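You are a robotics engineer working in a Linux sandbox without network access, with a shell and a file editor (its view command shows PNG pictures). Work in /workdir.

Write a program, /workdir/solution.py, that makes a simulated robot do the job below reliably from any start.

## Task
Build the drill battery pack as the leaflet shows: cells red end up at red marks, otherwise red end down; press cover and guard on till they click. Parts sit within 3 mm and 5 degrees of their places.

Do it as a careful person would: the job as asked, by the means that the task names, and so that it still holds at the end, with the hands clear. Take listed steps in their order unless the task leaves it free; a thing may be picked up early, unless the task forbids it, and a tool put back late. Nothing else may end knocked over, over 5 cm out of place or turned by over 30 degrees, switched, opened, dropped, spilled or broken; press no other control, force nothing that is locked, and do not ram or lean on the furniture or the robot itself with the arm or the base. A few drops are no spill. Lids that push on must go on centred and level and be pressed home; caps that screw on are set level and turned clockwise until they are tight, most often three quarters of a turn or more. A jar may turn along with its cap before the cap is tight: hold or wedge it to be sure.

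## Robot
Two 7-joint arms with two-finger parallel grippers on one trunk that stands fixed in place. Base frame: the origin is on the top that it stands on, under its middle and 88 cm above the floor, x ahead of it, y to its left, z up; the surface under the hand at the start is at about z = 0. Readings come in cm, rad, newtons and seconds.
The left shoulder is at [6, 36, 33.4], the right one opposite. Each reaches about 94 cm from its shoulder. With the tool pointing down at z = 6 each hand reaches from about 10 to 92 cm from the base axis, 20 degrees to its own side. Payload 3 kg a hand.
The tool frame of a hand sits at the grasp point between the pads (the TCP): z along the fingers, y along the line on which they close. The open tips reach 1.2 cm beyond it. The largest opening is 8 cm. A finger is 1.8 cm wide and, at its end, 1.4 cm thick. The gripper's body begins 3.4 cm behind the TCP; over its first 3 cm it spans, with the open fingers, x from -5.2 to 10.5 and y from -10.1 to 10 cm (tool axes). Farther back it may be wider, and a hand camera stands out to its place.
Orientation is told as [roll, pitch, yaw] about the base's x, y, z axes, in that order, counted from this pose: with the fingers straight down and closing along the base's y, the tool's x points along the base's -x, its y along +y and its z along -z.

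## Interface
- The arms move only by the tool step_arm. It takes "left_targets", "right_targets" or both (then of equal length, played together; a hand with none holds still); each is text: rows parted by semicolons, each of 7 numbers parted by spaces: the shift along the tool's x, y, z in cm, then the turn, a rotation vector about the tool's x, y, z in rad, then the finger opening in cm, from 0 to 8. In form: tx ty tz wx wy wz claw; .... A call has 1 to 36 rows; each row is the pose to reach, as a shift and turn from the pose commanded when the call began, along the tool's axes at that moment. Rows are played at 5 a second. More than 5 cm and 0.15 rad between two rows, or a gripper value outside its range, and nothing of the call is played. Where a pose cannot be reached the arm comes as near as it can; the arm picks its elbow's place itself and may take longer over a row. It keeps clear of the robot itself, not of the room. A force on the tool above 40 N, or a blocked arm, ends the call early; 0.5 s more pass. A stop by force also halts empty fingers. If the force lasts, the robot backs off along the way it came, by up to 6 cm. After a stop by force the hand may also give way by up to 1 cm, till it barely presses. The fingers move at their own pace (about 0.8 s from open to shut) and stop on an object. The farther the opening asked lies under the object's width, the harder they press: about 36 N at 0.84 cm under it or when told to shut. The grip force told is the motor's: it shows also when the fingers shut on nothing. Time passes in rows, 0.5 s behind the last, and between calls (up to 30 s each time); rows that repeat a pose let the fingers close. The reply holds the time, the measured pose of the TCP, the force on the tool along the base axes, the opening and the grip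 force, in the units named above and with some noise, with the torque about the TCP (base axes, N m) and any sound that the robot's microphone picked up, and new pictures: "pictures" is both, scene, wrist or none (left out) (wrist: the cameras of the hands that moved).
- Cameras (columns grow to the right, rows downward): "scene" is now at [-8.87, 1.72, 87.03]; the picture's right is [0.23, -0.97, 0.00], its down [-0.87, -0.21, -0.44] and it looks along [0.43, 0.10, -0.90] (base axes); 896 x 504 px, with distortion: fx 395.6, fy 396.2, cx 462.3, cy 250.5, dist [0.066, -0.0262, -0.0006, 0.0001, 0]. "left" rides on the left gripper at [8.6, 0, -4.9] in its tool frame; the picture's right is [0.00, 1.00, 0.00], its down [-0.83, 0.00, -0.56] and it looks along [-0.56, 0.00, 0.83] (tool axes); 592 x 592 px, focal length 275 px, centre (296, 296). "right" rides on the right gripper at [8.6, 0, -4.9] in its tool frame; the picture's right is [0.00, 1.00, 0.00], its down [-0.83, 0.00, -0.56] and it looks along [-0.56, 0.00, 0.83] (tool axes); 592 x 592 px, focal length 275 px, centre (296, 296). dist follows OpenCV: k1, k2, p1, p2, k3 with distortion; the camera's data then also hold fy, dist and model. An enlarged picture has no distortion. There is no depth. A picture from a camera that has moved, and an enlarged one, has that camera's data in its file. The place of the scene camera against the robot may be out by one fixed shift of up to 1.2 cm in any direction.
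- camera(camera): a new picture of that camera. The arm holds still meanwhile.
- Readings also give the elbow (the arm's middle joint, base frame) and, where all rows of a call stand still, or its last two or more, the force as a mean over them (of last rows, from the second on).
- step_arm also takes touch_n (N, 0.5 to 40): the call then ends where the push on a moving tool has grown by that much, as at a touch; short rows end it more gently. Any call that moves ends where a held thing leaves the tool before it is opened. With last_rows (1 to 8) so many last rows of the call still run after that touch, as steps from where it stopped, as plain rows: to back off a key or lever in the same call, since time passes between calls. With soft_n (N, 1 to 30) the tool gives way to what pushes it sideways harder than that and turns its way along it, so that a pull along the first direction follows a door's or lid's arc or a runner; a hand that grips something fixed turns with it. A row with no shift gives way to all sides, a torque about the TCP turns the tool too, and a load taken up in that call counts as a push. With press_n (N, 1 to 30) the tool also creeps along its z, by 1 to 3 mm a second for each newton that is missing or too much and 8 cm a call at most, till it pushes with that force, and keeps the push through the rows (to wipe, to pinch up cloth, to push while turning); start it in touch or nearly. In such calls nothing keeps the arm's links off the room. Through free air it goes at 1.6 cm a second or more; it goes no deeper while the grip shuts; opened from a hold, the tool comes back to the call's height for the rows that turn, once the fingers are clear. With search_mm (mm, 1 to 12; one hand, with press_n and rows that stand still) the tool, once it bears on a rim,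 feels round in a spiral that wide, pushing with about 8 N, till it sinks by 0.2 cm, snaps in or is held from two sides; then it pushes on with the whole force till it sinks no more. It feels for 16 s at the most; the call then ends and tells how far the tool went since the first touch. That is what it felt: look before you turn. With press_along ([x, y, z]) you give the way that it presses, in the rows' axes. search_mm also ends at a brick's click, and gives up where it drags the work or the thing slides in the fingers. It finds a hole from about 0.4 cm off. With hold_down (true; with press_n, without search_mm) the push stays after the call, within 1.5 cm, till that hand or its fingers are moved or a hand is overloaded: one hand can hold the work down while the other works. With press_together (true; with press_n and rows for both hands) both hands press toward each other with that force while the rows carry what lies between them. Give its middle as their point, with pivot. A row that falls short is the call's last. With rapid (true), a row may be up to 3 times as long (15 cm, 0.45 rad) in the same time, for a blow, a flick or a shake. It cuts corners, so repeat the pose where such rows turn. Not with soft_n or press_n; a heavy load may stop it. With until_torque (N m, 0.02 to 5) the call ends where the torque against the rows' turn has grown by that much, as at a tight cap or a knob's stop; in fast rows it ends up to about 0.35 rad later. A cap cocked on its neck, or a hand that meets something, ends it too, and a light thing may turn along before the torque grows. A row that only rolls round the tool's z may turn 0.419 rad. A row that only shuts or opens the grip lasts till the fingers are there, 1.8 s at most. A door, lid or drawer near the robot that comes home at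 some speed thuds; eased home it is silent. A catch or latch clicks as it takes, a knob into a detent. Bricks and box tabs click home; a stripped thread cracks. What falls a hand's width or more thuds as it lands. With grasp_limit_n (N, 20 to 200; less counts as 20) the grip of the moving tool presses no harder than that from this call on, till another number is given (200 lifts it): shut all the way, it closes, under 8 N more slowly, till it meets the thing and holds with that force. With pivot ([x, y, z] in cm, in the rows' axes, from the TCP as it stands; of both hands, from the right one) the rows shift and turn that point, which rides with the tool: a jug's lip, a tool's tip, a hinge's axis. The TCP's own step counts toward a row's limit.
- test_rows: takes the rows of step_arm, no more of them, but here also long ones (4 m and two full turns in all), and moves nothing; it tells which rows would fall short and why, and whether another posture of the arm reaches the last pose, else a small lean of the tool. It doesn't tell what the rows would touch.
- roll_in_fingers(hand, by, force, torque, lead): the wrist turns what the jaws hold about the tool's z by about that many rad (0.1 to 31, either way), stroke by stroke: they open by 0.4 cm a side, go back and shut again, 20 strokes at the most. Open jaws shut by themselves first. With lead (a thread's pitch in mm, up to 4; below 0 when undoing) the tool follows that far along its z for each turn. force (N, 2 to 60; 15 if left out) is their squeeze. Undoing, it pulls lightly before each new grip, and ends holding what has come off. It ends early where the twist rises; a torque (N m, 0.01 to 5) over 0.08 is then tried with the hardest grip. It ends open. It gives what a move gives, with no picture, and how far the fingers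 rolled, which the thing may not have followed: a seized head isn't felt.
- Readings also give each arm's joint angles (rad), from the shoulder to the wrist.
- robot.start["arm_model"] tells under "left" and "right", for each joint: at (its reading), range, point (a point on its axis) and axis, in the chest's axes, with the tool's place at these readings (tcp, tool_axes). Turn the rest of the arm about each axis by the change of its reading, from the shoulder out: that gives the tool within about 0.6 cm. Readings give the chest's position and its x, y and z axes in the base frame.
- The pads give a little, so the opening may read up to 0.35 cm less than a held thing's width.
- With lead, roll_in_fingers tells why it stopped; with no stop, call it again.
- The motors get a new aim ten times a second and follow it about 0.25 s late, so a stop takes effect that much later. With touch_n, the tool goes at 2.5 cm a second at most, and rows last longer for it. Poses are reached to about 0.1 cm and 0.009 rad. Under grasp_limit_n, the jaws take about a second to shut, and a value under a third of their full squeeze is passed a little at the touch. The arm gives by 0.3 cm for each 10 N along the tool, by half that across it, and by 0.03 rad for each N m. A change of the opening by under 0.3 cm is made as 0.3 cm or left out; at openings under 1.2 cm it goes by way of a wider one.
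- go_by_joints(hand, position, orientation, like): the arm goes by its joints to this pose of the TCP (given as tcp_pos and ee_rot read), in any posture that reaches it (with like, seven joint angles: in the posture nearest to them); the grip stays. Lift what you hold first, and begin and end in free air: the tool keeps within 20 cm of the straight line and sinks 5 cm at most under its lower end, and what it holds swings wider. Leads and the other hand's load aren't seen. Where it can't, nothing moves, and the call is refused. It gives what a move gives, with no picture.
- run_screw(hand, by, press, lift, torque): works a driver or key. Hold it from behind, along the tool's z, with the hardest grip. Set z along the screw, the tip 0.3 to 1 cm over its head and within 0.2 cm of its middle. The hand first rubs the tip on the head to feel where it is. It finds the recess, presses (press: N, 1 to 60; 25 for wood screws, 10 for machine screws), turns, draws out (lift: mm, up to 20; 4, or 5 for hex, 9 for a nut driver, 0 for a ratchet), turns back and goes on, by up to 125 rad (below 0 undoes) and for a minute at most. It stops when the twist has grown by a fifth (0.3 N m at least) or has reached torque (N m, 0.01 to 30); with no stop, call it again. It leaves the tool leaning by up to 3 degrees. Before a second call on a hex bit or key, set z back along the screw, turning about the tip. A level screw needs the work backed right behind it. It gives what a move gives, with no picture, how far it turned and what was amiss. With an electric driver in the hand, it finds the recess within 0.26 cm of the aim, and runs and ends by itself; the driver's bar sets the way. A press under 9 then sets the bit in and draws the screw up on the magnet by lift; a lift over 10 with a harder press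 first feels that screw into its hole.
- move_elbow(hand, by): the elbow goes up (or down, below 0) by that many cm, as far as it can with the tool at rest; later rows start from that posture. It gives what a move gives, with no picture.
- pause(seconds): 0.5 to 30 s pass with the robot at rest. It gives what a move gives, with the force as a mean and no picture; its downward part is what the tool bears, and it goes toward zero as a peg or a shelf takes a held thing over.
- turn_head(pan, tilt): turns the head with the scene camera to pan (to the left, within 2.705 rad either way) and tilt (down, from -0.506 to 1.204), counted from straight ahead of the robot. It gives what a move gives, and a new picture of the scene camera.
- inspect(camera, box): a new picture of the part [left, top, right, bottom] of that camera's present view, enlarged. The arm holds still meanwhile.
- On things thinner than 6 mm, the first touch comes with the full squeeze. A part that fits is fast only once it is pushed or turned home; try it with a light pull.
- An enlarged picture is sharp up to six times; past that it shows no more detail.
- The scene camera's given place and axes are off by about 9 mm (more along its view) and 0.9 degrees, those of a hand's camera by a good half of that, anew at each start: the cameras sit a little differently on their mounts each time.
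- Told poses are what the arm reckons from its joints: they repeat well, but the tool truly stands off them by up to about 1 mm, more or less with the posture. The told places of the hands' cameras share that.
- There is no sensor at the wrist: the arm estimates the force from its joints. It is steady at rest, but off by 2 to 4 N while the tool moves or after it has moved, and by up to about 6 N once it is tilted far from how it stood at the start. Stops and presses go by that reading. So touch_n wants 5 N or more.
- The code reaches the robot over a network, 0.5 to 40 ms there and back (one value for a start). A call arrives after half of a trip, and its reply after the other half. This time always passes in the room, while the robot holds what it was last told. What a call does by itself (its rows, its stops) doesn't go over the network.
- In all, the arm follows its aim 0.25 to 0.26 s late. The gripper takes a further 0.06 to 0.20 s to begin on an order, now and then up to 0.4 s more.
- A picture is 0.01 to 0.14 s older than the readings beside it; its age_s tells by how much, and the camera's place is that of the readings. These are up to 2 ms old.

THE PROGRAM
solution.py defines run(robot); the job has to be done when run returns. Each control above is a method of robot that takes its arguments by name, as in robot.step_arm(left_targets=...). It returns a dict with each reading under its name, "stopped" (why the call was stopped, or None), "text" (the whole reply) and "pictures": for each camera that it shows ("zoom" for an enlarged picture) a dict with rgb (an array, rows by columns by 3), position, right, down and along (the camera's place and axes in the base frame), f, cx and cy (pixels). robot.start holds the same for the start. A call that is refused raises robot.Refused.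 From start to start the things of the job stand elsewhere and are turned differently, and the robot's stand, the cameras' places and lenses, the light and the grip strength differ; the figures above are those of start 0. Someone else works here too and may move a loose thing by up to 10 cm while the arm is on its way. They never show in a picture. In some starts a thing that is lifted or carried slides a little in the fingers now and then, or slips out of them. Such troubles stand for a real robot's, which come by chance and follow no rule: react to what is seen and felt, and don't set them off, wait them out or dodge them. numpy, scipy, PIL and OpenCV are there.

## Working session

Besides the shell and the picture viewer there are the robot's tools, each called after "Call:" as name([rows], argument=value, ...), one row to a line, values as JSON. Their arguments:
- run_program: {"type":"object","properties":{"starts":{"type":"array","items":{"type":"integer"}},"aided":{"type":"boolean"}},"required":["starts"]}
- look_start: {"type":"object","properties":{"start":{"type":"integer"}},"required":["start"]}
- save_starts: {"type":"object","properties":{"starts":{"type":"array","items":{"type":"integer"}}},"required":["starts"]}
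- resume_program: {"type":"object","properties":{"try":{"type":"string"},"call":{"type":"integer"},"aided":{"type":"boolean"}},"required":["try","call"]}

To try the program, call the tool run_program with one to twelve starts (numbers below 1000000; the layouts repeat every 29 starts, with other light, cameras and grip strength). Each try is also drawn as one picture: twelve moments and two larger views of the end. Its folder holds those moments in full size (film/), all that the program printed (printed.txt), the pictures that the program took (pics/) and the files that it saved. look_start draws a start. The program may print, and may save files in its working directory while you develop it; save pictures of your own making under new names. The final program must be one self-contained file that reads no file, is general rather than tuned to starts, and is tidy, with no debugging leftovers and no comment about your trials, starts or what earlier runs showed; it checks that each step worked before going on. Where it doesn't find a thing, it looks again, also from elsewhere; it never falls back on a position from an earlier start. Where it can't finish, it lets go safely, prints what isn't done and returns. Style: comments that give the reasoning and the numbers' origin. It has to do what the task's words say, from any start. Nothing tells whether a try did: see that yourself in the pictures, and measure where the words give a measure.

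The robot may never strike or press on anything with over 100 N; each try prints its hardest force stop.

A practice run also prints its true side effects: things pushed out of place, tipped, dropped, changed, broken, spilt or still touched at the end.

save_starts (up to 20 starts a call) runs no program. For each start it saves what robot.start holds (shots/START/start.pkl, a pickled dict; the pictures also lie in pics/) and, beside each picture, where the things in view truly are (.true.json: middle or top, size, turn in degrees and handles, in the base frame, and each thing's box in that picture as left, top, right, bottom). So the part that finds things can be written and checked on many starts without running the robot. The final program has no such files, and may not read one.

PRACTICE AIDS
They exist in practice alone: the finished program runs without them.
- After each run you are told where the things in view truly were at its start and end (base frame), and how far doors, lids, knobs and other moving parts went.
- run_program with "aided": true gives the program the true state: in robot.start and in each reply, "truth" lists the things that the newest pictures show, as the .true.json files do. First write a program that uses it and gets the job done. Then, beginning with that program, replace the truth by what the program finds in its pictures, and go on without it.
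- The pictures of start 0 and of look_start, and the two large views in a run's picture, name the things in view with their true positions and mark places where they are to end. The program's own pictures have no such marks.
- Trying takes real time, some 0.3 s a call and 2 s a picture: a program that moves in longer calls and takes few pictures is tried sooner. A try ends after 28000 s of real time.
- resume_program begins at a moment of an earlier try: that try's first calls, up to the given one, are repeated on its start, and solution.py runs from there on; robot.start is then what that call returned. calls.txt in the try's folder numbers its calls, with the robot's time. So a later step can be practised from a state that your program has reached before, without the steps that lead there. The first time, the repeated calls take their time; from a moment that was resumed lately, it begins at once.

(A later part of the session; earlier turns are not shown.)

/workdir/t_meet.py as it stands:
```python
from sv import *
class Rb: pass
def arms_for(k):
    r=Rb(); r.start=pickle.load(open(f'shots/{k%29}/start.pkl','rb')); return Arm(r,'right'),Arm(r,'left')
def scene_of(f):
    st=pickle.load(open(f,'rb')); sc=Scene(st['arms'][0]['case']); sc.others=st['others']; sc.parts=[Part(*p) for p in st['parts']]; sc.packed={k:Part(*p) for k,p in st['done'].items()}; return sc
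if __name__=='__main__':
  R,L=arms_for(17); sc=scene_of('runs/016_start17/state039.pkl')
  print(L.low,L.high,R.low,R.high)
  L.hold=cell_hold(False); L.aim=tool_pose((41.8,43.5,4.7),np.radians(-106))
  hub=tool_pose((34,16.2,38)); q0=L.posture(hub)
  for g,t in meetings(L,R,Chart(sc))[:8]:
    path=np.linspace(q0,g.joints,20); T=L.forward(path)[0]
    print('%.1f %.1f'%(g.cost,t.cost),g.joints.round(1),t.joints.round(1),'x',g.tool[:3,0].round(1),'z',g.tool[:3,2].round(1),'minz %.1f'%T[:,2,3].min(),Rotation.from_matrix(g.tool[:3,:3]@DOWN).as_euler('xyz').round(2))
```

```bash
cd /workdir && (python t_plan.py 2 119 49 51 42 52 43 > tmp/p1.txt 2>&1 &  python t_plan.py 55 56 57 30 48 136 0 > tmp/p2.txt 2>&1; wait); cat tmp/p1.txt tmp/p2.txt | cut -c1-190
```

```text
2 27s
   8.2 cell (47,46 lying) L c1.9 tilt0.25 yaw23 gap2.6 -> R c0.7 tilt0.00 yaw-90 meet 8 1.2 [2s]
   7.2 cell (29,45) L c1.4 tilt0.65 yaw-32 -> R c1.6 tilt0.00 yaw-90 meet 19 1.7 [1s]
   FAIL (2, -1) no hand can take the cell
   -- 13s
   6.4 guard (24,41) L c3.4 tilt0.75 yaw18 -> L c0.7 tilt0.75 yaw-0 [5s]
3 16s
   4.4 cell (32,45) R c1.6 tilt0.45 yaw-90 -> R c2.0 tilt0.45 yaw90 [0s]
   12.8 guard (44,14 lying) L c6.4 tilt0.45 yaw14 gap2.6 -> L c1.2 tilt0.45 yaw-90 [10s]
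     aside at [ 30.6 -26.4   0. ]
   -- 0s
20 30s
   7.2 cell (46,41 lying) L c1.5 tilt0.25 yaw1 -> R c0.1 tilt0.00 yaw-0 meet 8 0.7 [3s]
     aside at [36.6 11.   3. ]
   -- 11s
   FAIL guard no hand can take the guard
22 21s
   9.8 guard (43,9) L c5.4 tilt0.25 yaw-13 gap8.0 -> L c0.2 tilt0.25 yaw0 [17s]
     aside at [46.9 35.   0. ]
   -- 0s
13 29s
   7.5 cell (37,51 lying) L c1.7 tilt0.36 yaw89 -> R c0.1 tilt0.00 yaw-45 meet 7 0.7 [4s]
     aside at [36.5 17.   3. ]
   17.4 cell (30,51 lying) L c10.6 tilt0.40 yaw114 gap2.6 -> R c1.0 tilt0.00 yaw-90 meet 7 0.8 [1s]
   -- 9s
   12.6 guard (43,17) L c8.4 tilt0.65 yaw-155 -> L c0.1 tilt0.65 yaw0 [8s]
23 21s
   6.9 cell (44,21) L c2.0 tilt0.45 yaw105 -> R c1.6 tilt0.00 yaw-90 meet 16 1.7 [0s]
   5.3 cell (30,49) L c1.1 tilt0.65 yaw-15 -> L c2.5 tilt0.65 yaw-90 [0s]
   7.5 guard (41,14) L c2.6 tilt0.45 yaw-148 gap8.0 -> L c0.1 tilt0.45 yaw-90 [15s]
     aside at [ 29.2 -17.5   0.9]
   -- 0s
14 23s
   4.2 cell (35,49) L c1.2 tilt0.25 yaw-14 -> L c2.8 tilt0.25 yaw-90 [1s]
   6.9 cell (29,49) L c1.1 tilt0.65 yaw-45 -> R c1.6 tilt0.00 yaw-90 meet 5 1.7 [1s]
   8.9 cell (46,42 lying) L c0.5 tilt0.00 yaw-1 gap8.0 -> R c1.9 tilt0.00 yaw-90 meet 5 0.7 [1s]
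   -- 11s
   18.8 guard (21,30 lying) R c10.4 tilt0.45 yaw145 gap8.0 -> R c0.5 tilt0.45 yaw90 [5s]
     aside at [36.5 -5.5  0.9]
26 28s
   6.7 cell (32,45) L c1.0 tilt0.65 yaw-61 -> R c1.6 tilt0.00 yaw-90 meet 10 1.7 [1s]
   FAIL (2, -1) no hand can take the cell
   7.2 guard (23,26) R c1.8 tilt0.25 yaw158 gap8.0 -> R c1.2 tilt0.25 yaw-90 [21s]
     aside at [36.5  0.5  0.9]
   -- 0s
27 22s
   4.6 cell (32,45) L c1.3 tilt0.45 yaw-31 -> L c2.5 tilt0.45 yaw-90 [1s]
   -- 10s
   16.0 guard (19,28 lying) R c8.0 tilt0.45 yaw170 gap8.0 -> R c0.2 tilt0.45 yaw-90 [5s]
     aside at [ 35.1 -13.1   0.9]
28 18s
   4.4 cell (32,45) L c3.1 tilt0.25 yaw-14 -> L c1.0 tilt0.25 yaw-90 [1s]
   -- 9s
   19.8 guard (21,31 lying) R c11.5 tilt0.45 yaw137 gap8.0 -> R c0.5 tilt0.45 yaw90 [5s]
     aside at [36.6 -5.5  0.9]
1 13s
   -- 5s
   5.6 guard (21,29) R c4.0 tilt0.45 yaw-178 -> R c0.7 tilt0.45 yaw-180 [5s]
19 31s
   10.3 cell (37,52 lying) L c2.5 tilt0.40 yaw92 gap8.0 -> R c1.0 tilt0.00 yaw-90 meet 8 0.8 [1s]
   -- 15s
   11.0 guard (22,37) L c8.1 tilt0.75 yaw33 -> L c0.7 tilt0.75 yaw0 [10s]
20 29s
   4.0 cell (32,45) L c0.6 tilt0.45 yaw-0 -> L c2.6 tilt0.45 yaw0 [1s]
   15.1 cell (46,41 lying) L c7.7 tilt0.00 yaw158 gap2.6 -> R c0.7 tilt0.00 yaw-90 meet 5 0.7 [2s]
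   -- 12s
   FAIL guard no hand can take the guard
0 27s
   7.7 cell (43,17) R c0.6 tilt0.65 yaw133 -> L c2.8 tilt0.00 yaw-90 meet 5 1.7 [1s]
   15.9 cell (32,51 lying) L c7.3 tilt0.25 yaw87 gap8.0 -> R c1.9 tilt0.00 yaw-90 meet 9 0.7 [1s]
   -- 11s
   9.7 guard (42,5) R c3.3 tilt0.25 yaw34 gap2.6 -> R c0.2 tilt0.25 yaw0 [9s]
     aside at [39.5 -8.5  0.9]
```

```bash
cd /workdir && ls && wc -l src/*.py
```

```text
ba0.py
build.sh
geo0.py
geo1.py
geo2.py
ik0.py
lib0.py
mont.py
pics
runs
shots
solution.py
src
start0
sv.py
t_blk.py
t_cal.py
t_cal2.py
t_carve.py
t_dial.py
t_dial2.py
t_dial3.py
t_hard.py
t_held.py
t_ik.py
t_mask.py
t_mask2.py
t_meet.py
t_plan.py
t_reach.py
t_scene.py
t_self.py
t_self2.py
t_spots.py
t_stage.py
t_sv.py
t_var.py
t_way.py
t_why.py
tmp
truth.py
   125 src/a_base.py
   342 src/b_view.py
   250 src/c_scene.py
   219 src/d_arm.py
    21 src/dev_common.py
    89 src/dev_hooks.py
    33 src/dev_survey.py
     5 src/dev_sv2.py
    44 src/dev_x1.py
    24 src/dev_x10.py
    68 src/dev_x2.py
    31 src/dev_x3.py
    26 src/dev_x4.py
    19 src/dev_x5.py
    24 src/dev_x6.py
    23 src/dev_x7.py
    30 src/dev_x8.py
    39 src/dev_x9.py
   252 src/e_plan.py
   596 src/f_job.py
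  2260 total
```

```bash
cd /workdir && cat src/a_base.py src/b_view.py
```

```text
"""Build the drill battery pack: back row, front row, link plate, cover, guard.

Lengths are in cm and angles in rad; a pose is a 4 x 4 matrix in the base frame.
All measuring is done with the hand cameras, which are first calibrated on the case.
"""
from collections import namedtuple
from copy import copy
from functools import lru_cache
from itertools import product

import cv2
import numpy as np
from scipy import ndimage
from scipy.optimize import least_squares
from scipy.spatial import cKDTree
from scipy.spatial.transform import Rotation

PI = np.pi

# Sizes of the parts, measured by fitting outlines to calibrated pictures. "Half" sizes run from
# the middle. A part's frame lies in the middle of its underside, with x along its length and
# pointing to the end with the tower. The case's frame lies in its top face, the cell's in its
# middle with z pointing to the red end.
BOARD_TOP = 0.9                     # the job board's thickness; the bench is z = 0
CASE_TOP, CASE_HALF = 3.3, (8.2, 3.8)
PITCH, ROW, POCKET_HALF = 2.64, 2.07, 1.17
MARK_HALF = (1.14, 0.863)           # a red and a white mark together
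PIN_X, PIN_TOP = 7.1, 3.3
CELL_R, CELL_HALF, BEVEL = 1.1, 2.15, 0.1
BAND, CONTACT_R = 1.29, (0.88, 0.45)  # where the red starts; the contacts on the green and the red end
PLATE_HALF, PLATE_THICK = (7.7, 3.4), 0.3
TOWER_X, TOWER_HALF, TOWER_TOP = 2.6, (1.3, 1.1), 4.5
COVER_HALF, COVER_TOP = (8.55, 4.15), 5.0
CHIMNEY_HALF, CHIMNEY_BORE, CHIMNEY_TOP = (1.7, 1.5), (1.4, 1.2), 7.2
GUARD_HALF, GUARD_TOP = (1.7, 1.5), 1.5

# Each part as upright prisms: middle (x), half size, corner radius, bottom, top, colour.
SHAPES = {
    'cell': [(0, (CELL_R, CELL_R), CELL_R, -CELL_HALF, CELL_HALF, 'cell')],
    'plate': [(0, PLATE_HALF, 0.43, 0, PLATE_THICK, 'blue'), (TOWER_X, TOWER_HALF, 0.05, PLATE_THICK, TOWER_TOP, 'dark')],
    'cover': [(0, COVER_HALF, 0.52, 0, COVER_TOP, 'red'), (TOWER_X, CHIMNEY_HALF, 0.05, COVER_TOP, CHIMNEY_TOP, 'red')],
    'guard': [(0, GUARD_HALF, 0.28, 0, GUARD_TOP, 'yellow')],
    'case': [(0, (8.5, 4.1), 0.4, -2.4, -1.1, 'dark'), (0, CASE_HALF, 0.4, -1.1, 0, 'dark')]
            + [(x, (0.3, 0.3), 0.3, 0, PIN_TOP, 'dark') for x in (-PIN_X, PIN_X)],
}
# The wooden fittings in the case's frame: x range, y range and top above the bench.
BOARD = ((-34.5, 34.5), (-7.1, 15.2), BOARD_TOP)
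TRAY = ((-33.8, -9.0), (2.6, 12.8), 1.6)
JIG = ((-9.9, 9.9), (-5.4, 5.4), 2.1)

# The hand, from the robot's data sheet.
TIP = 1.2                           # the fingertips reach this far beyond the TCP
DOWN = np.diag([-1.0, 1.0, -1.0])   # the tool's axes at roll, pitch, yaw = 0
CAMERA_PLACE = np.array([8.6, 0.0, -4.9])
CAMERA_AXES = Rotation.from_matrix([[0, -0.8267, -0.5627], [1, 0, 0], [0, -0.5627, 0.8267]]).as_matrix()


class Trouble(Exception):
    """A step did not work out; the text says which."""


# ---------------------------------------------------------------- geometry

def pose(place=(0, 0, 0), axes=np.eye(3)):
    result = np.eye(4)
    result[:3, :3], result[:3, 3] = axes, place
    return result


def shift(x=0.0, y=0.0, z=0.0):
    return pose((x, y, z))


def turn(x=0.0, y=0.0, z=0.0):
    return pose(axes=Rotation.from_rotvec([x, y, z]).as_matrix())


def step(six):
    """The pose made of a shift and a rotation vector."""
    return pose(six[:3], cv2.Rodrigues(np.array(six[3:6], float))[0])


def between(start, end):
    """The shift and rotation vector from one pose to another, along the first one's axes."""
    change = inverse(start) @ end
    return np.r_[change[:3, 3], Rotation.from_matrix(change[:3, :3]).as_rotvec()]


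def inverse(frame):
    return pose(-frame[:3, :3].T @ frame[:3, 3], frame[:3, :3].T)


def apply(frame, points):
    return np.asarray(points, float) @ frame[:3, :3].T + frame[:3, 3]


def apply_all(frames, points):
    return points @ frames[:, :3, :3].transpose(0, 2, 1) + frames[:, None, :3, 3]


def unit(vector):
    return vector / np.maximum(np.linalg.norm(vector, axis=-1, keepdims=True), 1e-9)


def length(vector):
    return float(np.linalg.norm(vector))


def heading(frame):
    return float(np.arctan2(frame[1, 0], frame[0, 0]))


def tool_pose(place, yaw=0.0, pitch=0.0):
    return shift(*place) @ turn(z=yaw) @ turn(y=pitch) @ pose(axes=DOWN)


def at_height(frame, z):
    return shift(z=z - frame[2, 3]) @ frame


def block(xs, ys, zs, gap=0.6):
    """Points that fill the box with these ranges, no farther apart than gap."""
    axes = [np.linspace(low, high, int(np.ceil(abs(high - low) / gap)) + 1) for low, high in (xs, ys, zs)]
    return np.stack(np.meshgrid(*axes, indexing='ij'), -1).reshape(-1, 3)


# ---------------------------------------------------------------- pictures

def ramp(value, low, high):
    return np.clip((value - low) / (high - low), 0, 1)


def tint(rgb, name):
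    """How much white-balanced pixels show a colour, from 0 to 1. Ratios keep shadows out of it."""
    r, g, b = rgb[..., 0] + 6, rgb[..., 1] + 6, rgb[..., 2] + 6     # the 6 damps noise in the dark
    if name == 'green':
        return ramp(g / np.maximum(r, b), 1.08, 1.28)
    if name == 'red':
        return ramp((r - g) / r - 2 * np.maximum(g - b, 0) / r, 0.1, 0.26)
    if name == 'blue':
        return ramp(b / np.maximum(r, 0.9 * g), 1.12, 1.35)
    if name == 'yellow':
        return ramp(g / b, 1.65, 2.05) * ramp(g / r, 0.66, 0.74) * ramp(r / g, 0.92, 1.0)
    if name == 'grey':
        return ramp(np.ptp(rgb, axis=-1) / g, 0.3, 0.2)
    if name == 'cell':
        return np.maximum(tint(rgb, 'green'), tint(rgb, 'red'))
    if name == 'dark':
        return ramp(np.maximum(np.maximum(r, g), b), 100, 70)
    raise ValueError(name)


def finger_blocks(opening):
    """Corners of the pads and of the slanting links behind them, in the tool frame."""
    pad = [(x, y, z) for x in (-0.9, 0.9) for y in (-0.1, 1.4) for z in (-0.9, TIP)]
    link = [(x, y, z) for x in (-1.0, 1.0) for y, z in ((0.8, -0.9), (1.5, 0.0), (1.2, -3.6), (3.0, -2.4), (3.0, -3.6))]
    return [(np.array(part) + (0, opening / 2, 0)) * (1, side, 1) for part in (pad, link) for side in (1, -1)]


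class View:
    """A hand camera's picture, with the pose of the tool that it was taken from."""

    def __init__(self, picture, tool, opening, camera):
        self.raw = picture['rgb']
        self.focal = float(picture['f'])
        self.centre = np.array([picture['cx'], picture['cy']]) - 0.5    # arrays count from a pixel's middle
        self.tool, self.opening, self.camera = tool, opening, camera
        self.cache = {}

    @property
    def frame(self):
        return self.tool @ self.camera.mount

    def pixels(self, local):
        return local[..., :2] / np.maximum(local[..., 2:], 0.3) * self.focal + self.centre

    def project(self, points):
        return self.pixels(apply(inverse(self.frame), points))

    def colours(self, pixels):
        if 'rgb' not in self.cache:
            self.cache['rgb'] = self.raw.astype(np.float32)
        return sample(self.cache['rgb'], pixels) * self.camera.balance

    def layer(self, name):
        if name not in self.cache:
            layer = tint(self.raw * self.camera.balance, name)
            if name == 'cell':                          # its grey contacts lie within its colours
                layer = np.maximum(layer, ndimage.binary_fill_holes(cv2.dilate(layer, np.ones((3, 3))) > 0.2)
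                                   & (cv2.erode(layer, np.ones((3, 3))) < 0.2) & (self.layer('grey') > 0.5))
            self.cache[name] = np.float32(layer)
        return self.cache[name]

    def hue(self):
        """The logarithms of red to green and of green to blue."""
        if 'hue' not in self.cache:
            self.cache['hue'] = -np.diff(np.log(cv2.blur(self.raw * self.camera.balance, (2, 2)) + 6), axis=2)
        return self.cache['hue']

    def region(self, points):
        """1 within the picture of the points' convex hull."""
        mask = np.zeros(self.raw.shape[:2], np.uint8)
        local = apply(inverse(self.frame), points)
        if (local[:, 2] > 0.5).any():
            cv2.fillConvexPoly(mask, cv2.convexHull(np.int32(self.pixels(local[local[:, 2] > 0.5]).round())), 1)
        return mask

    def to_grid(self, image, corner, grain, shape, z):
        """The picture laid onto a level grid at height z, with rows along x and columns along y."""
        lens = np.array([[self.focal, 0, self.centre[0]], [0, self.focal, self.centre[1]], [0, 0, 1]])
        grid = np.array([[0, grain, corner[0]], [grain, 0, corner[1]], [0, 0, z], [0, 0, 1]])
        mode = cv2.INTER_NEAREST if image.dtype == np.uint8 else cv2.INTER_LINEAR
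        return cv2.warpPerspective(image, lens @ inverse(self.frame)[:3] @ grid, shape[::-1], flags=cv2.WARP_INVERSE_MAP + mode)

    def open_part(self):
        """1 where the picture is not covered by the hand's own fingers or body."""
        if 'open' not in self.cache:
            body = block((-2.2, 2.2), (-10, 10), (-3.6, -3.4), 20)
            mask = np.float32(sum(self.region(apply(self.tool, part)) for part in finger_blocks(self.opening) + [body]) == 0)
            self.cache['open'] = cv2.erode(mask, np.ones((5, 5)), borderValue=0)
        return self.cache['open']

    def shows(self, pixels):
        return sample(self.open_part(), pixels) > 0.99


def sample(image, pixels):
    """The image's values at pixel places of any shape; zero outside it."""
    flat = pixels.reshape(-1, 2).astype(np.float32)
    width = 4096                                        # OpenCV's maps must stay under 32767 a side
    padded = np.zeros((-(-max(len(flat), 1) // width) * width, 2), np.float32)
    padded[:len(flat)] = flat
    values = cv2.remap(image, padded.reshape(-1, width, 2), None, cv2.INTER_LINEAR)
    return values.reshape((-1,) + image.shape[2:])[:len(flat)].reshape(pixels.shape[:-1] + image.shape[2:])


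class Camera:
    """What is learnt about one hand camera: its pose on the tool and its white balance."""

    def __init__(self):
        self.mount = pose(CAMERA_PLACE, CAMERA_AXES)
        self.balance = np.ones(3, np.float32)


# ---------------------------------------------------------------- outlines and their fit
# An outline is a list of (points, tangents, colour). Seen from the camera, the named colour lies
# to the left of the tangent. 'dark' and 'light' ask for a step in brightness instead.

def rounded_box(middle, half, radius, z, colour, gap=0.4):
    """The rim of a level rounded rectangle, counter-clockwise from above."""
    points, tangents = [], []
    for quarter in range(4):
        a, b = half if quarter % 2 == 0 else half[::-1]
        along = np.linspace(-1, 1, int(2 * (b - radius) / gap) + 3)[1:-1] * (b - radius)
        arc = np.linspace(0, PI / 2, int(1.6 * radius / gap + 0.5) + 2)[1:-1]
        side = np.r_[np.c_[np.full(len(along), a), along],
                     np.c_[a - radius + radius * np.cos(arc), b - radius + radius * np.sin(arc)]]
        direction = np.r_[np.tile([0, 1], (len(along), 1)), np.c_[-np.sin(arc), np.cos(arc)]]
        spin = turn(z=quarter * PI / 2)[:2, :2].T
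        points.append(side @ spin + middle)
        tangents.append(direction @ spin)
    points, tangents = np.concatenate(points), np.concatenate(tangents)
    return np.c_[points, np.full(len(points), z)], np.c_[tangents, np.zeros(len(points))], colour


CASE_OUTLINE = ([rounded_box((k * PITCH, 0), MARK_HALF, 0, 0, 'light') for k in range(-2, 3)]
                + [rounded_box((k * PITCH, y), (POCKET_HALF,) * 2, 0.73, 0, 'dark')
                   for k in range(-2, 3) for y in (-ROW, ROW)]
                + [rounded_box((0, 0), CASE_HALF, 0.4, 0, 'any')])


def corner_points(prism):
    """Points on the rounded corners of a prism's plan."""
    x, half, radius = prism[:3]
    angles = np.arange(0.025, 2 * PI, 0.05)
    ring = np.c_[np.cos(angles), np.sin(angles)]
    return np.sign(ring) * np.subtract(half, radius) + radius * ring + (x, 0)


def hull_points(prism, frame):
    plan = corner_points(prism)[::4]
    return apply(frame, np.r_[np.c_[plan, np.full(len(plan), prism[3])], np.c_[plan, np.full(len(plan), prism[4])]])


def silhouette(prism, eye):
    """The edges of a prism between the faces that the eye sees and those that it does not."""
    x, half, radius, low, high, colour = prism
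    points, tangents, _ = rounded_box((x, 0), half, radius, 0, colour, 0.25 if half[0] < 2 else 0.5)
    facing = np.cross(eye - points, tangents)[:, 2] > 0
    pieces = [(points[facing != seen] + (0, 0, z), tangents[facing != seen] * (way if seen else -way), colour)
              for z, seen, way in ((high, eye[2] > high, 1), (low, eye[2] < low, -1))]
    if facing.any() and high - low > 1:
        plan, heights = corner_points(prism), np.arange(low + 0.25, high - 0.2, 0.25)
        bearing = np.angle(((plan - eye[:2]) @ (1, 1j)) / (x - eye[:2] @ (1, 1j)))
        for spot, way in ((plan[bearing.argmin()], 1), (plan[bearing.argmax()], -1)):
            pieces.append((np.c_[np.tile(spot, (len(heights), 1)), heights], np.tile((0, 0, way), (len(heights), 1)), colour))
    return pieces


def cell_outline(eye, focal):
    """A cell's bevelled silhouette, the edge of its red band and the contact on the end in view."""
    pieces = silhouette(SHAPES['cell'][0], eye)
    for points, tangents, _ in pieces[:2]:              # of the bevel's two circles the outer one shows
        normals = np.cross(tangents, eye - points)
        narrow = abs(normals[:, 2]) > np.linalg.norm(normals[:, :2], axis=1)
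        points *= np.where(narrow[:, None], (1 - BEVEL / CELL_R, 1 - BEVEL / CELL_R, 1), (1, 1, 1 - BEVEL / CELL_HALF))
    points, tangents, _ = rounded_box((0, 0), (CELL_R,) * 2, CELL_R, BAND, 'red', 0.25)
    near = np.cross(unit(eye - points), tangents)[:, 2] > 0.15
    pieces.append((points[near], tangents[near], 'red'))
    end = np.sign(eye[2])
    radius = CONTACT_R[int(end > 0)]
    if (CELL_R - radius) * focal / length(eye) < 3.5:   # so thin a ring round the contact is a blur
        del pieces[int(end < 0)]
    elif abs(eye[2]) - CELL_HALF > 0.3 * length(eye):
        points, tangents, _ = rounded_box((0, 0), (radius,) * 2, radius, end * CELL_HALF, 'cell', 0.25)
        pieces.append((points, -end * tangents, 'cell'))
    return pieces


def outline_of(kind, eye, focal):
    """A part's outline for an eye at this place in the part's frame."""
    if kind == 'case':
        return CASE_OUTLINE
    if kind == 'cell':
        return cell_outline(eye, focal)
    pieces = [piece for prism in SHAPES[kind] for piece in silhouette(prism, eye)]
    if kind == 'cover':
        pieces.append(rounded_box((TOWER_X, 0), CHIMNEY_BORE, 0, CHIMNEY_TOP, 'dark', 0.25))
    return pieces


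def find_edges(view, frame, kind, reach, floor, coloured):
    """Looks for the edge of each outline point above the floor, within reach (cm) across it.

    Returns the points in view, the edges' normals in the picture, the edges' places along those
    normals, and which of them were found.
    """
    to_camera = inverse(view.frame) @ frame
    outline = outline_of(kind, inverse(to_camera)[:3, 3], view.focal)
    points = np.concatenate([piece[0] for piece in outline])
    tangents = np.concatenate([piece[1] for piece in outline])
    names = np.concatenate([[piece[2]] * len(piece[0]) for piece in outline])
    local = apply(to_camera, points)
    spots = view.pixels(local)
    along = unit(view.pixels(apply(to_camera, points + 0.01 * tangents)) - spots)
    normals = along[:, ::-1] * (-1, 1)                  # these point away from the named colour
    keep = (local[:, 2] > 1) & (apply(frame, points)[:, 2] > floor)
    keep &= view.shows(spots + 3 * normals) & view.shows(spots - 3 * normals)
    points, names, spots, along, normals = points[keep], names[keep], spots[keep], along[keep], normals[keep]
    if not keep.any():
        return points, normals, np.zeros(0), np.zeros(0, bool)
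    width = np.clip(reach * view.focal / np.median(local[keep, 2]), 2, 40)
    offsets = np.arange(-int(width) - 3, int(width) + 3.1, 0.5)
    across = spots[:, None] + normals[:, None] * offsets[:, None]
    profile = sum(view.colours(across + k * along[:, None]) for k in (-1.5, 0, 1.5)) / 3
    # Steps are taken over 2 px; the colours on both sides are read 2.5 px from the edge.
    strength = np.linalg.norm(profile[:, 7:-3] - profile[:, 3:-7], axis=2)
    inner, outer, offsets = profile[:, :-10], profile[:, 10:], offsets[5:-5]
    fits = np.ones_like(strength)
    for name in set(names):
        rows = names == name
        if name in ('dark', 'light'):
            brighter = inner[rows].max(2) > outer[rows].max(2)
            fits[rows] = brighter == (name == 'light')
        elif name != 'any' and coloured:
            fits[rows] = tint(inner[rows], name) * (1 - 0.8 * tint(outer[rows], name))
    peak = (strength[:, 1:-1] >= strength[:, :-2]) & (strength[:, 1:-1] > strength[:, 2:])
    peak &= strength[:, 1:-1] > (5 if coloured else 15)     # without a colour to tell them, edges must stand out from the grain
    peak &= view.shows(across[:, 6:-6]) & (fits[:, 1:-1] > 0.12)
    merit = peak * np.sqrt(strength[:, 1:-1]) * fits[:, 1:-1] / (1 + (offsets[1:-1] / width) ** 2)
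    best, each = merit.argmax(1) + 1, np.arange(len(points))
    before, top, after = (strength[each, best + k] for k in (-1, 0, 1))
    fine = 0.25 * (before - after) / np.minimum(before - 2 * top + after, -1e-6)    # the parabola's crest
    return points, normals, (spots * normals).sum(1) + offsets[best] + fine, merit.max(1) > 0


def fit_part(views, kind, guess, spread, reaches=(0.5, 0.25, 0.12), axes=np.eye(3), floor=-9.0, coloured=True):
    """Moves a part from the guessed pose until its outline lies on the pictures' edges.

    spread tells how far it is expected from there: three shifts and three turns, along axes.
    Returns the pose and the share of the outline in view that has an edge within 0.06 cm or 1 px.
    """
    spread, x, hinge = np.asarray(spread, float), np.zeros(6), pose(guess[:3, 3], axes)
    part = inverse(hinge) @ guess
    for reach in reaches:
        edges, scale, total = [], [], 0
        for view in views:
            to_hinge = inverse(view.frame) @ hinge
            points, normals, places, found = find_edges(view, hinge @ step(x) @ part, kind, reach, floor, coloured)
            edges.append((view, to_hinge, apply(part, points[found]), normals[found], places[found]))
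            scale.append(view.focal / apply(to_hinge @ step(x) @ part, points[found])[:, 2])
            total += len(points)
        scale = np.concatenate(scale)
        if len(scale) < 12:
            return guess, 0.0

        def misses(x):
            move = step(x)
            return np.concatenate([(view.pixels(apply(to_hinge @ move, points)) * normals).sum(1) - places
                                   for view, to_hinge, points, normals, places in edges])

        slope = np.array([misses(x + 1e-4 * row) - misses(x) for row in np.eye(6)]).T / 1e-4
        for tolerance in (reach / 2, reach / 4, reach / 6, reach / 6):
            # Cauchy weights. Neighbouring points err together, so each counts as 1 px of noise.
            miss = misses(x)
            weight = 1 / (1 + (miss / np.maximum(tolerance * scale, 0.5)) ** 2)
            x = x - np.linalg.solve(slope.T * weight @ slope + np.diag(spread ** -2),
                                    slope.T * weight @ miss + x / spread ** 2)
    return hinge @ step(x) @ part, float((abs(misses(x)) < np.maximum(0.06 * scale, 1)).sum() / total)


def calibrate(camera, sightings):
    """Sets the camera's mount so that the sightings (view, case's pose in the camera's frame) agree.

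    Returns the level case's pose and the typical disagreement that is left, in cm.
    """
    nominal = pose(CAMERA_PLACE, CAMERA_AXES)
    first = sightings[0][0].tool @ nominal @ sightings[0][1]
    guess = shift(*first[:2, 3], CASE_TOP) @ turn(z=heading(first))
    spots = block((-6, 6), (-3, 3), (0, 0), 6)

    def misses(x):
        case, mount = guess @ step([*x[:3], 0, 0, x[3]]), nominal @ step(x[4:])
        return np.array([np.cross(unit(apply(seen, spots)), apply(inverse(view.tool @ mount) @ case, spots))
                         for view, seen in sightings])

    # The data sheet's mount errors are 5 mm and half a degree; the case's height is known well.
    # A good sighting is right to 0.03, and arcsinh keeps a bad one from counting for much more.
    spread = np.array([2, 2, 0.05, 0.2] + [0.6] * 3 + [0.01] * 3)
    x = least_squares(lambda x: np.r_[np.arcsinh(misses(x).ravel() / 0.03), x / spread], np.zeros(10), x_scale=spread).x
    camera.mount = nominal @ step(x[4:])
    for view, _ in sightings:
        view.cache.pop('open', None)
    return guess @ step([*x[:3], 0, 0, x[3]]), np.median(np.linalg.norm(misses(x), axis=2))


def find_case(view, around, span):
    """Matches the bright strip of marks on its dark block against the picture, laid flat."""
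    grain = 0.15
    ticks = np.arange(-span, span, grain)
    x, y = np.meshgrid(around[0] + ticks, around[1] + ticks, indexing='ij')
    spots = view.project(np.dstack([x, y, np.full_like(x, CASE_TOP)]))
    flat = np.where(view.shows(spots), np.sqrt(view.colours(spots).max(2)), 12).astype(np.float32)
    u, v = np.meshgrid(*[np.arange(-60, 61) * grain] * 2, indexing='ij')
    best = (0.0, None)
    for yaw in np.radians(np.arange(-135, -44, 3)):     # its label faces the robot, give or take
        a, b = u * np.cos(yaw) + v * np.sin(yaw), v * np.cos(yaw) - u * np.sin(yaw)
        face = (abs(a) < CASE_HALF[0] - 0.3) & (abs(b) < CASE_HALF[1] - 0.3)
        marks = (abs(a) < 2.5 * PITCH) & (abs(b) < MARK_HALF[1]) & (abs((a / PITCH + 0.5) % 1 - 0.5) < MARK_HALF[0] / PITCH)
        pattern = np.where(face, marks - marks[face].mean(), 0).astype(np.float32)
        mean, power = (cv2.filter2D(image, -1, np.float32(face / face.sum())) for image in (flat, flat ** 2))
        match = cv2.filter2D(flat, -1, pattern / length(pattern)) / np.sqrt(face.sum() * (power - mean ** 2 + 1))
        spot = np.unravel_index(match.argmax(), match.shape)
        if match[spot] > best[0]:
            best = (match[spot], shift(x[spot], y[spot], CASE_TOP) @ turn(z=yaw))
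    return best[1] if best[0] > 0.6 else None


def mark_colours(views, case):
    """The colour of each pocket's mark, by (column, row); read beside its printed sign."""
    colours = {}
    for column, row in product(range(-2, 3), (-1, 1)):
        spots = apply(case, [(column * PITCH + x, row * 0.43, 0) for x in (-0.8, -0.65, 0.65, 0.8)])
        seen = [view.colours(view.project(spots))[view.shows(view.project(spots))] for view in views]
        colours[column, row] = np.median(np.concatenate(seen), axis=0)
    return colours
```

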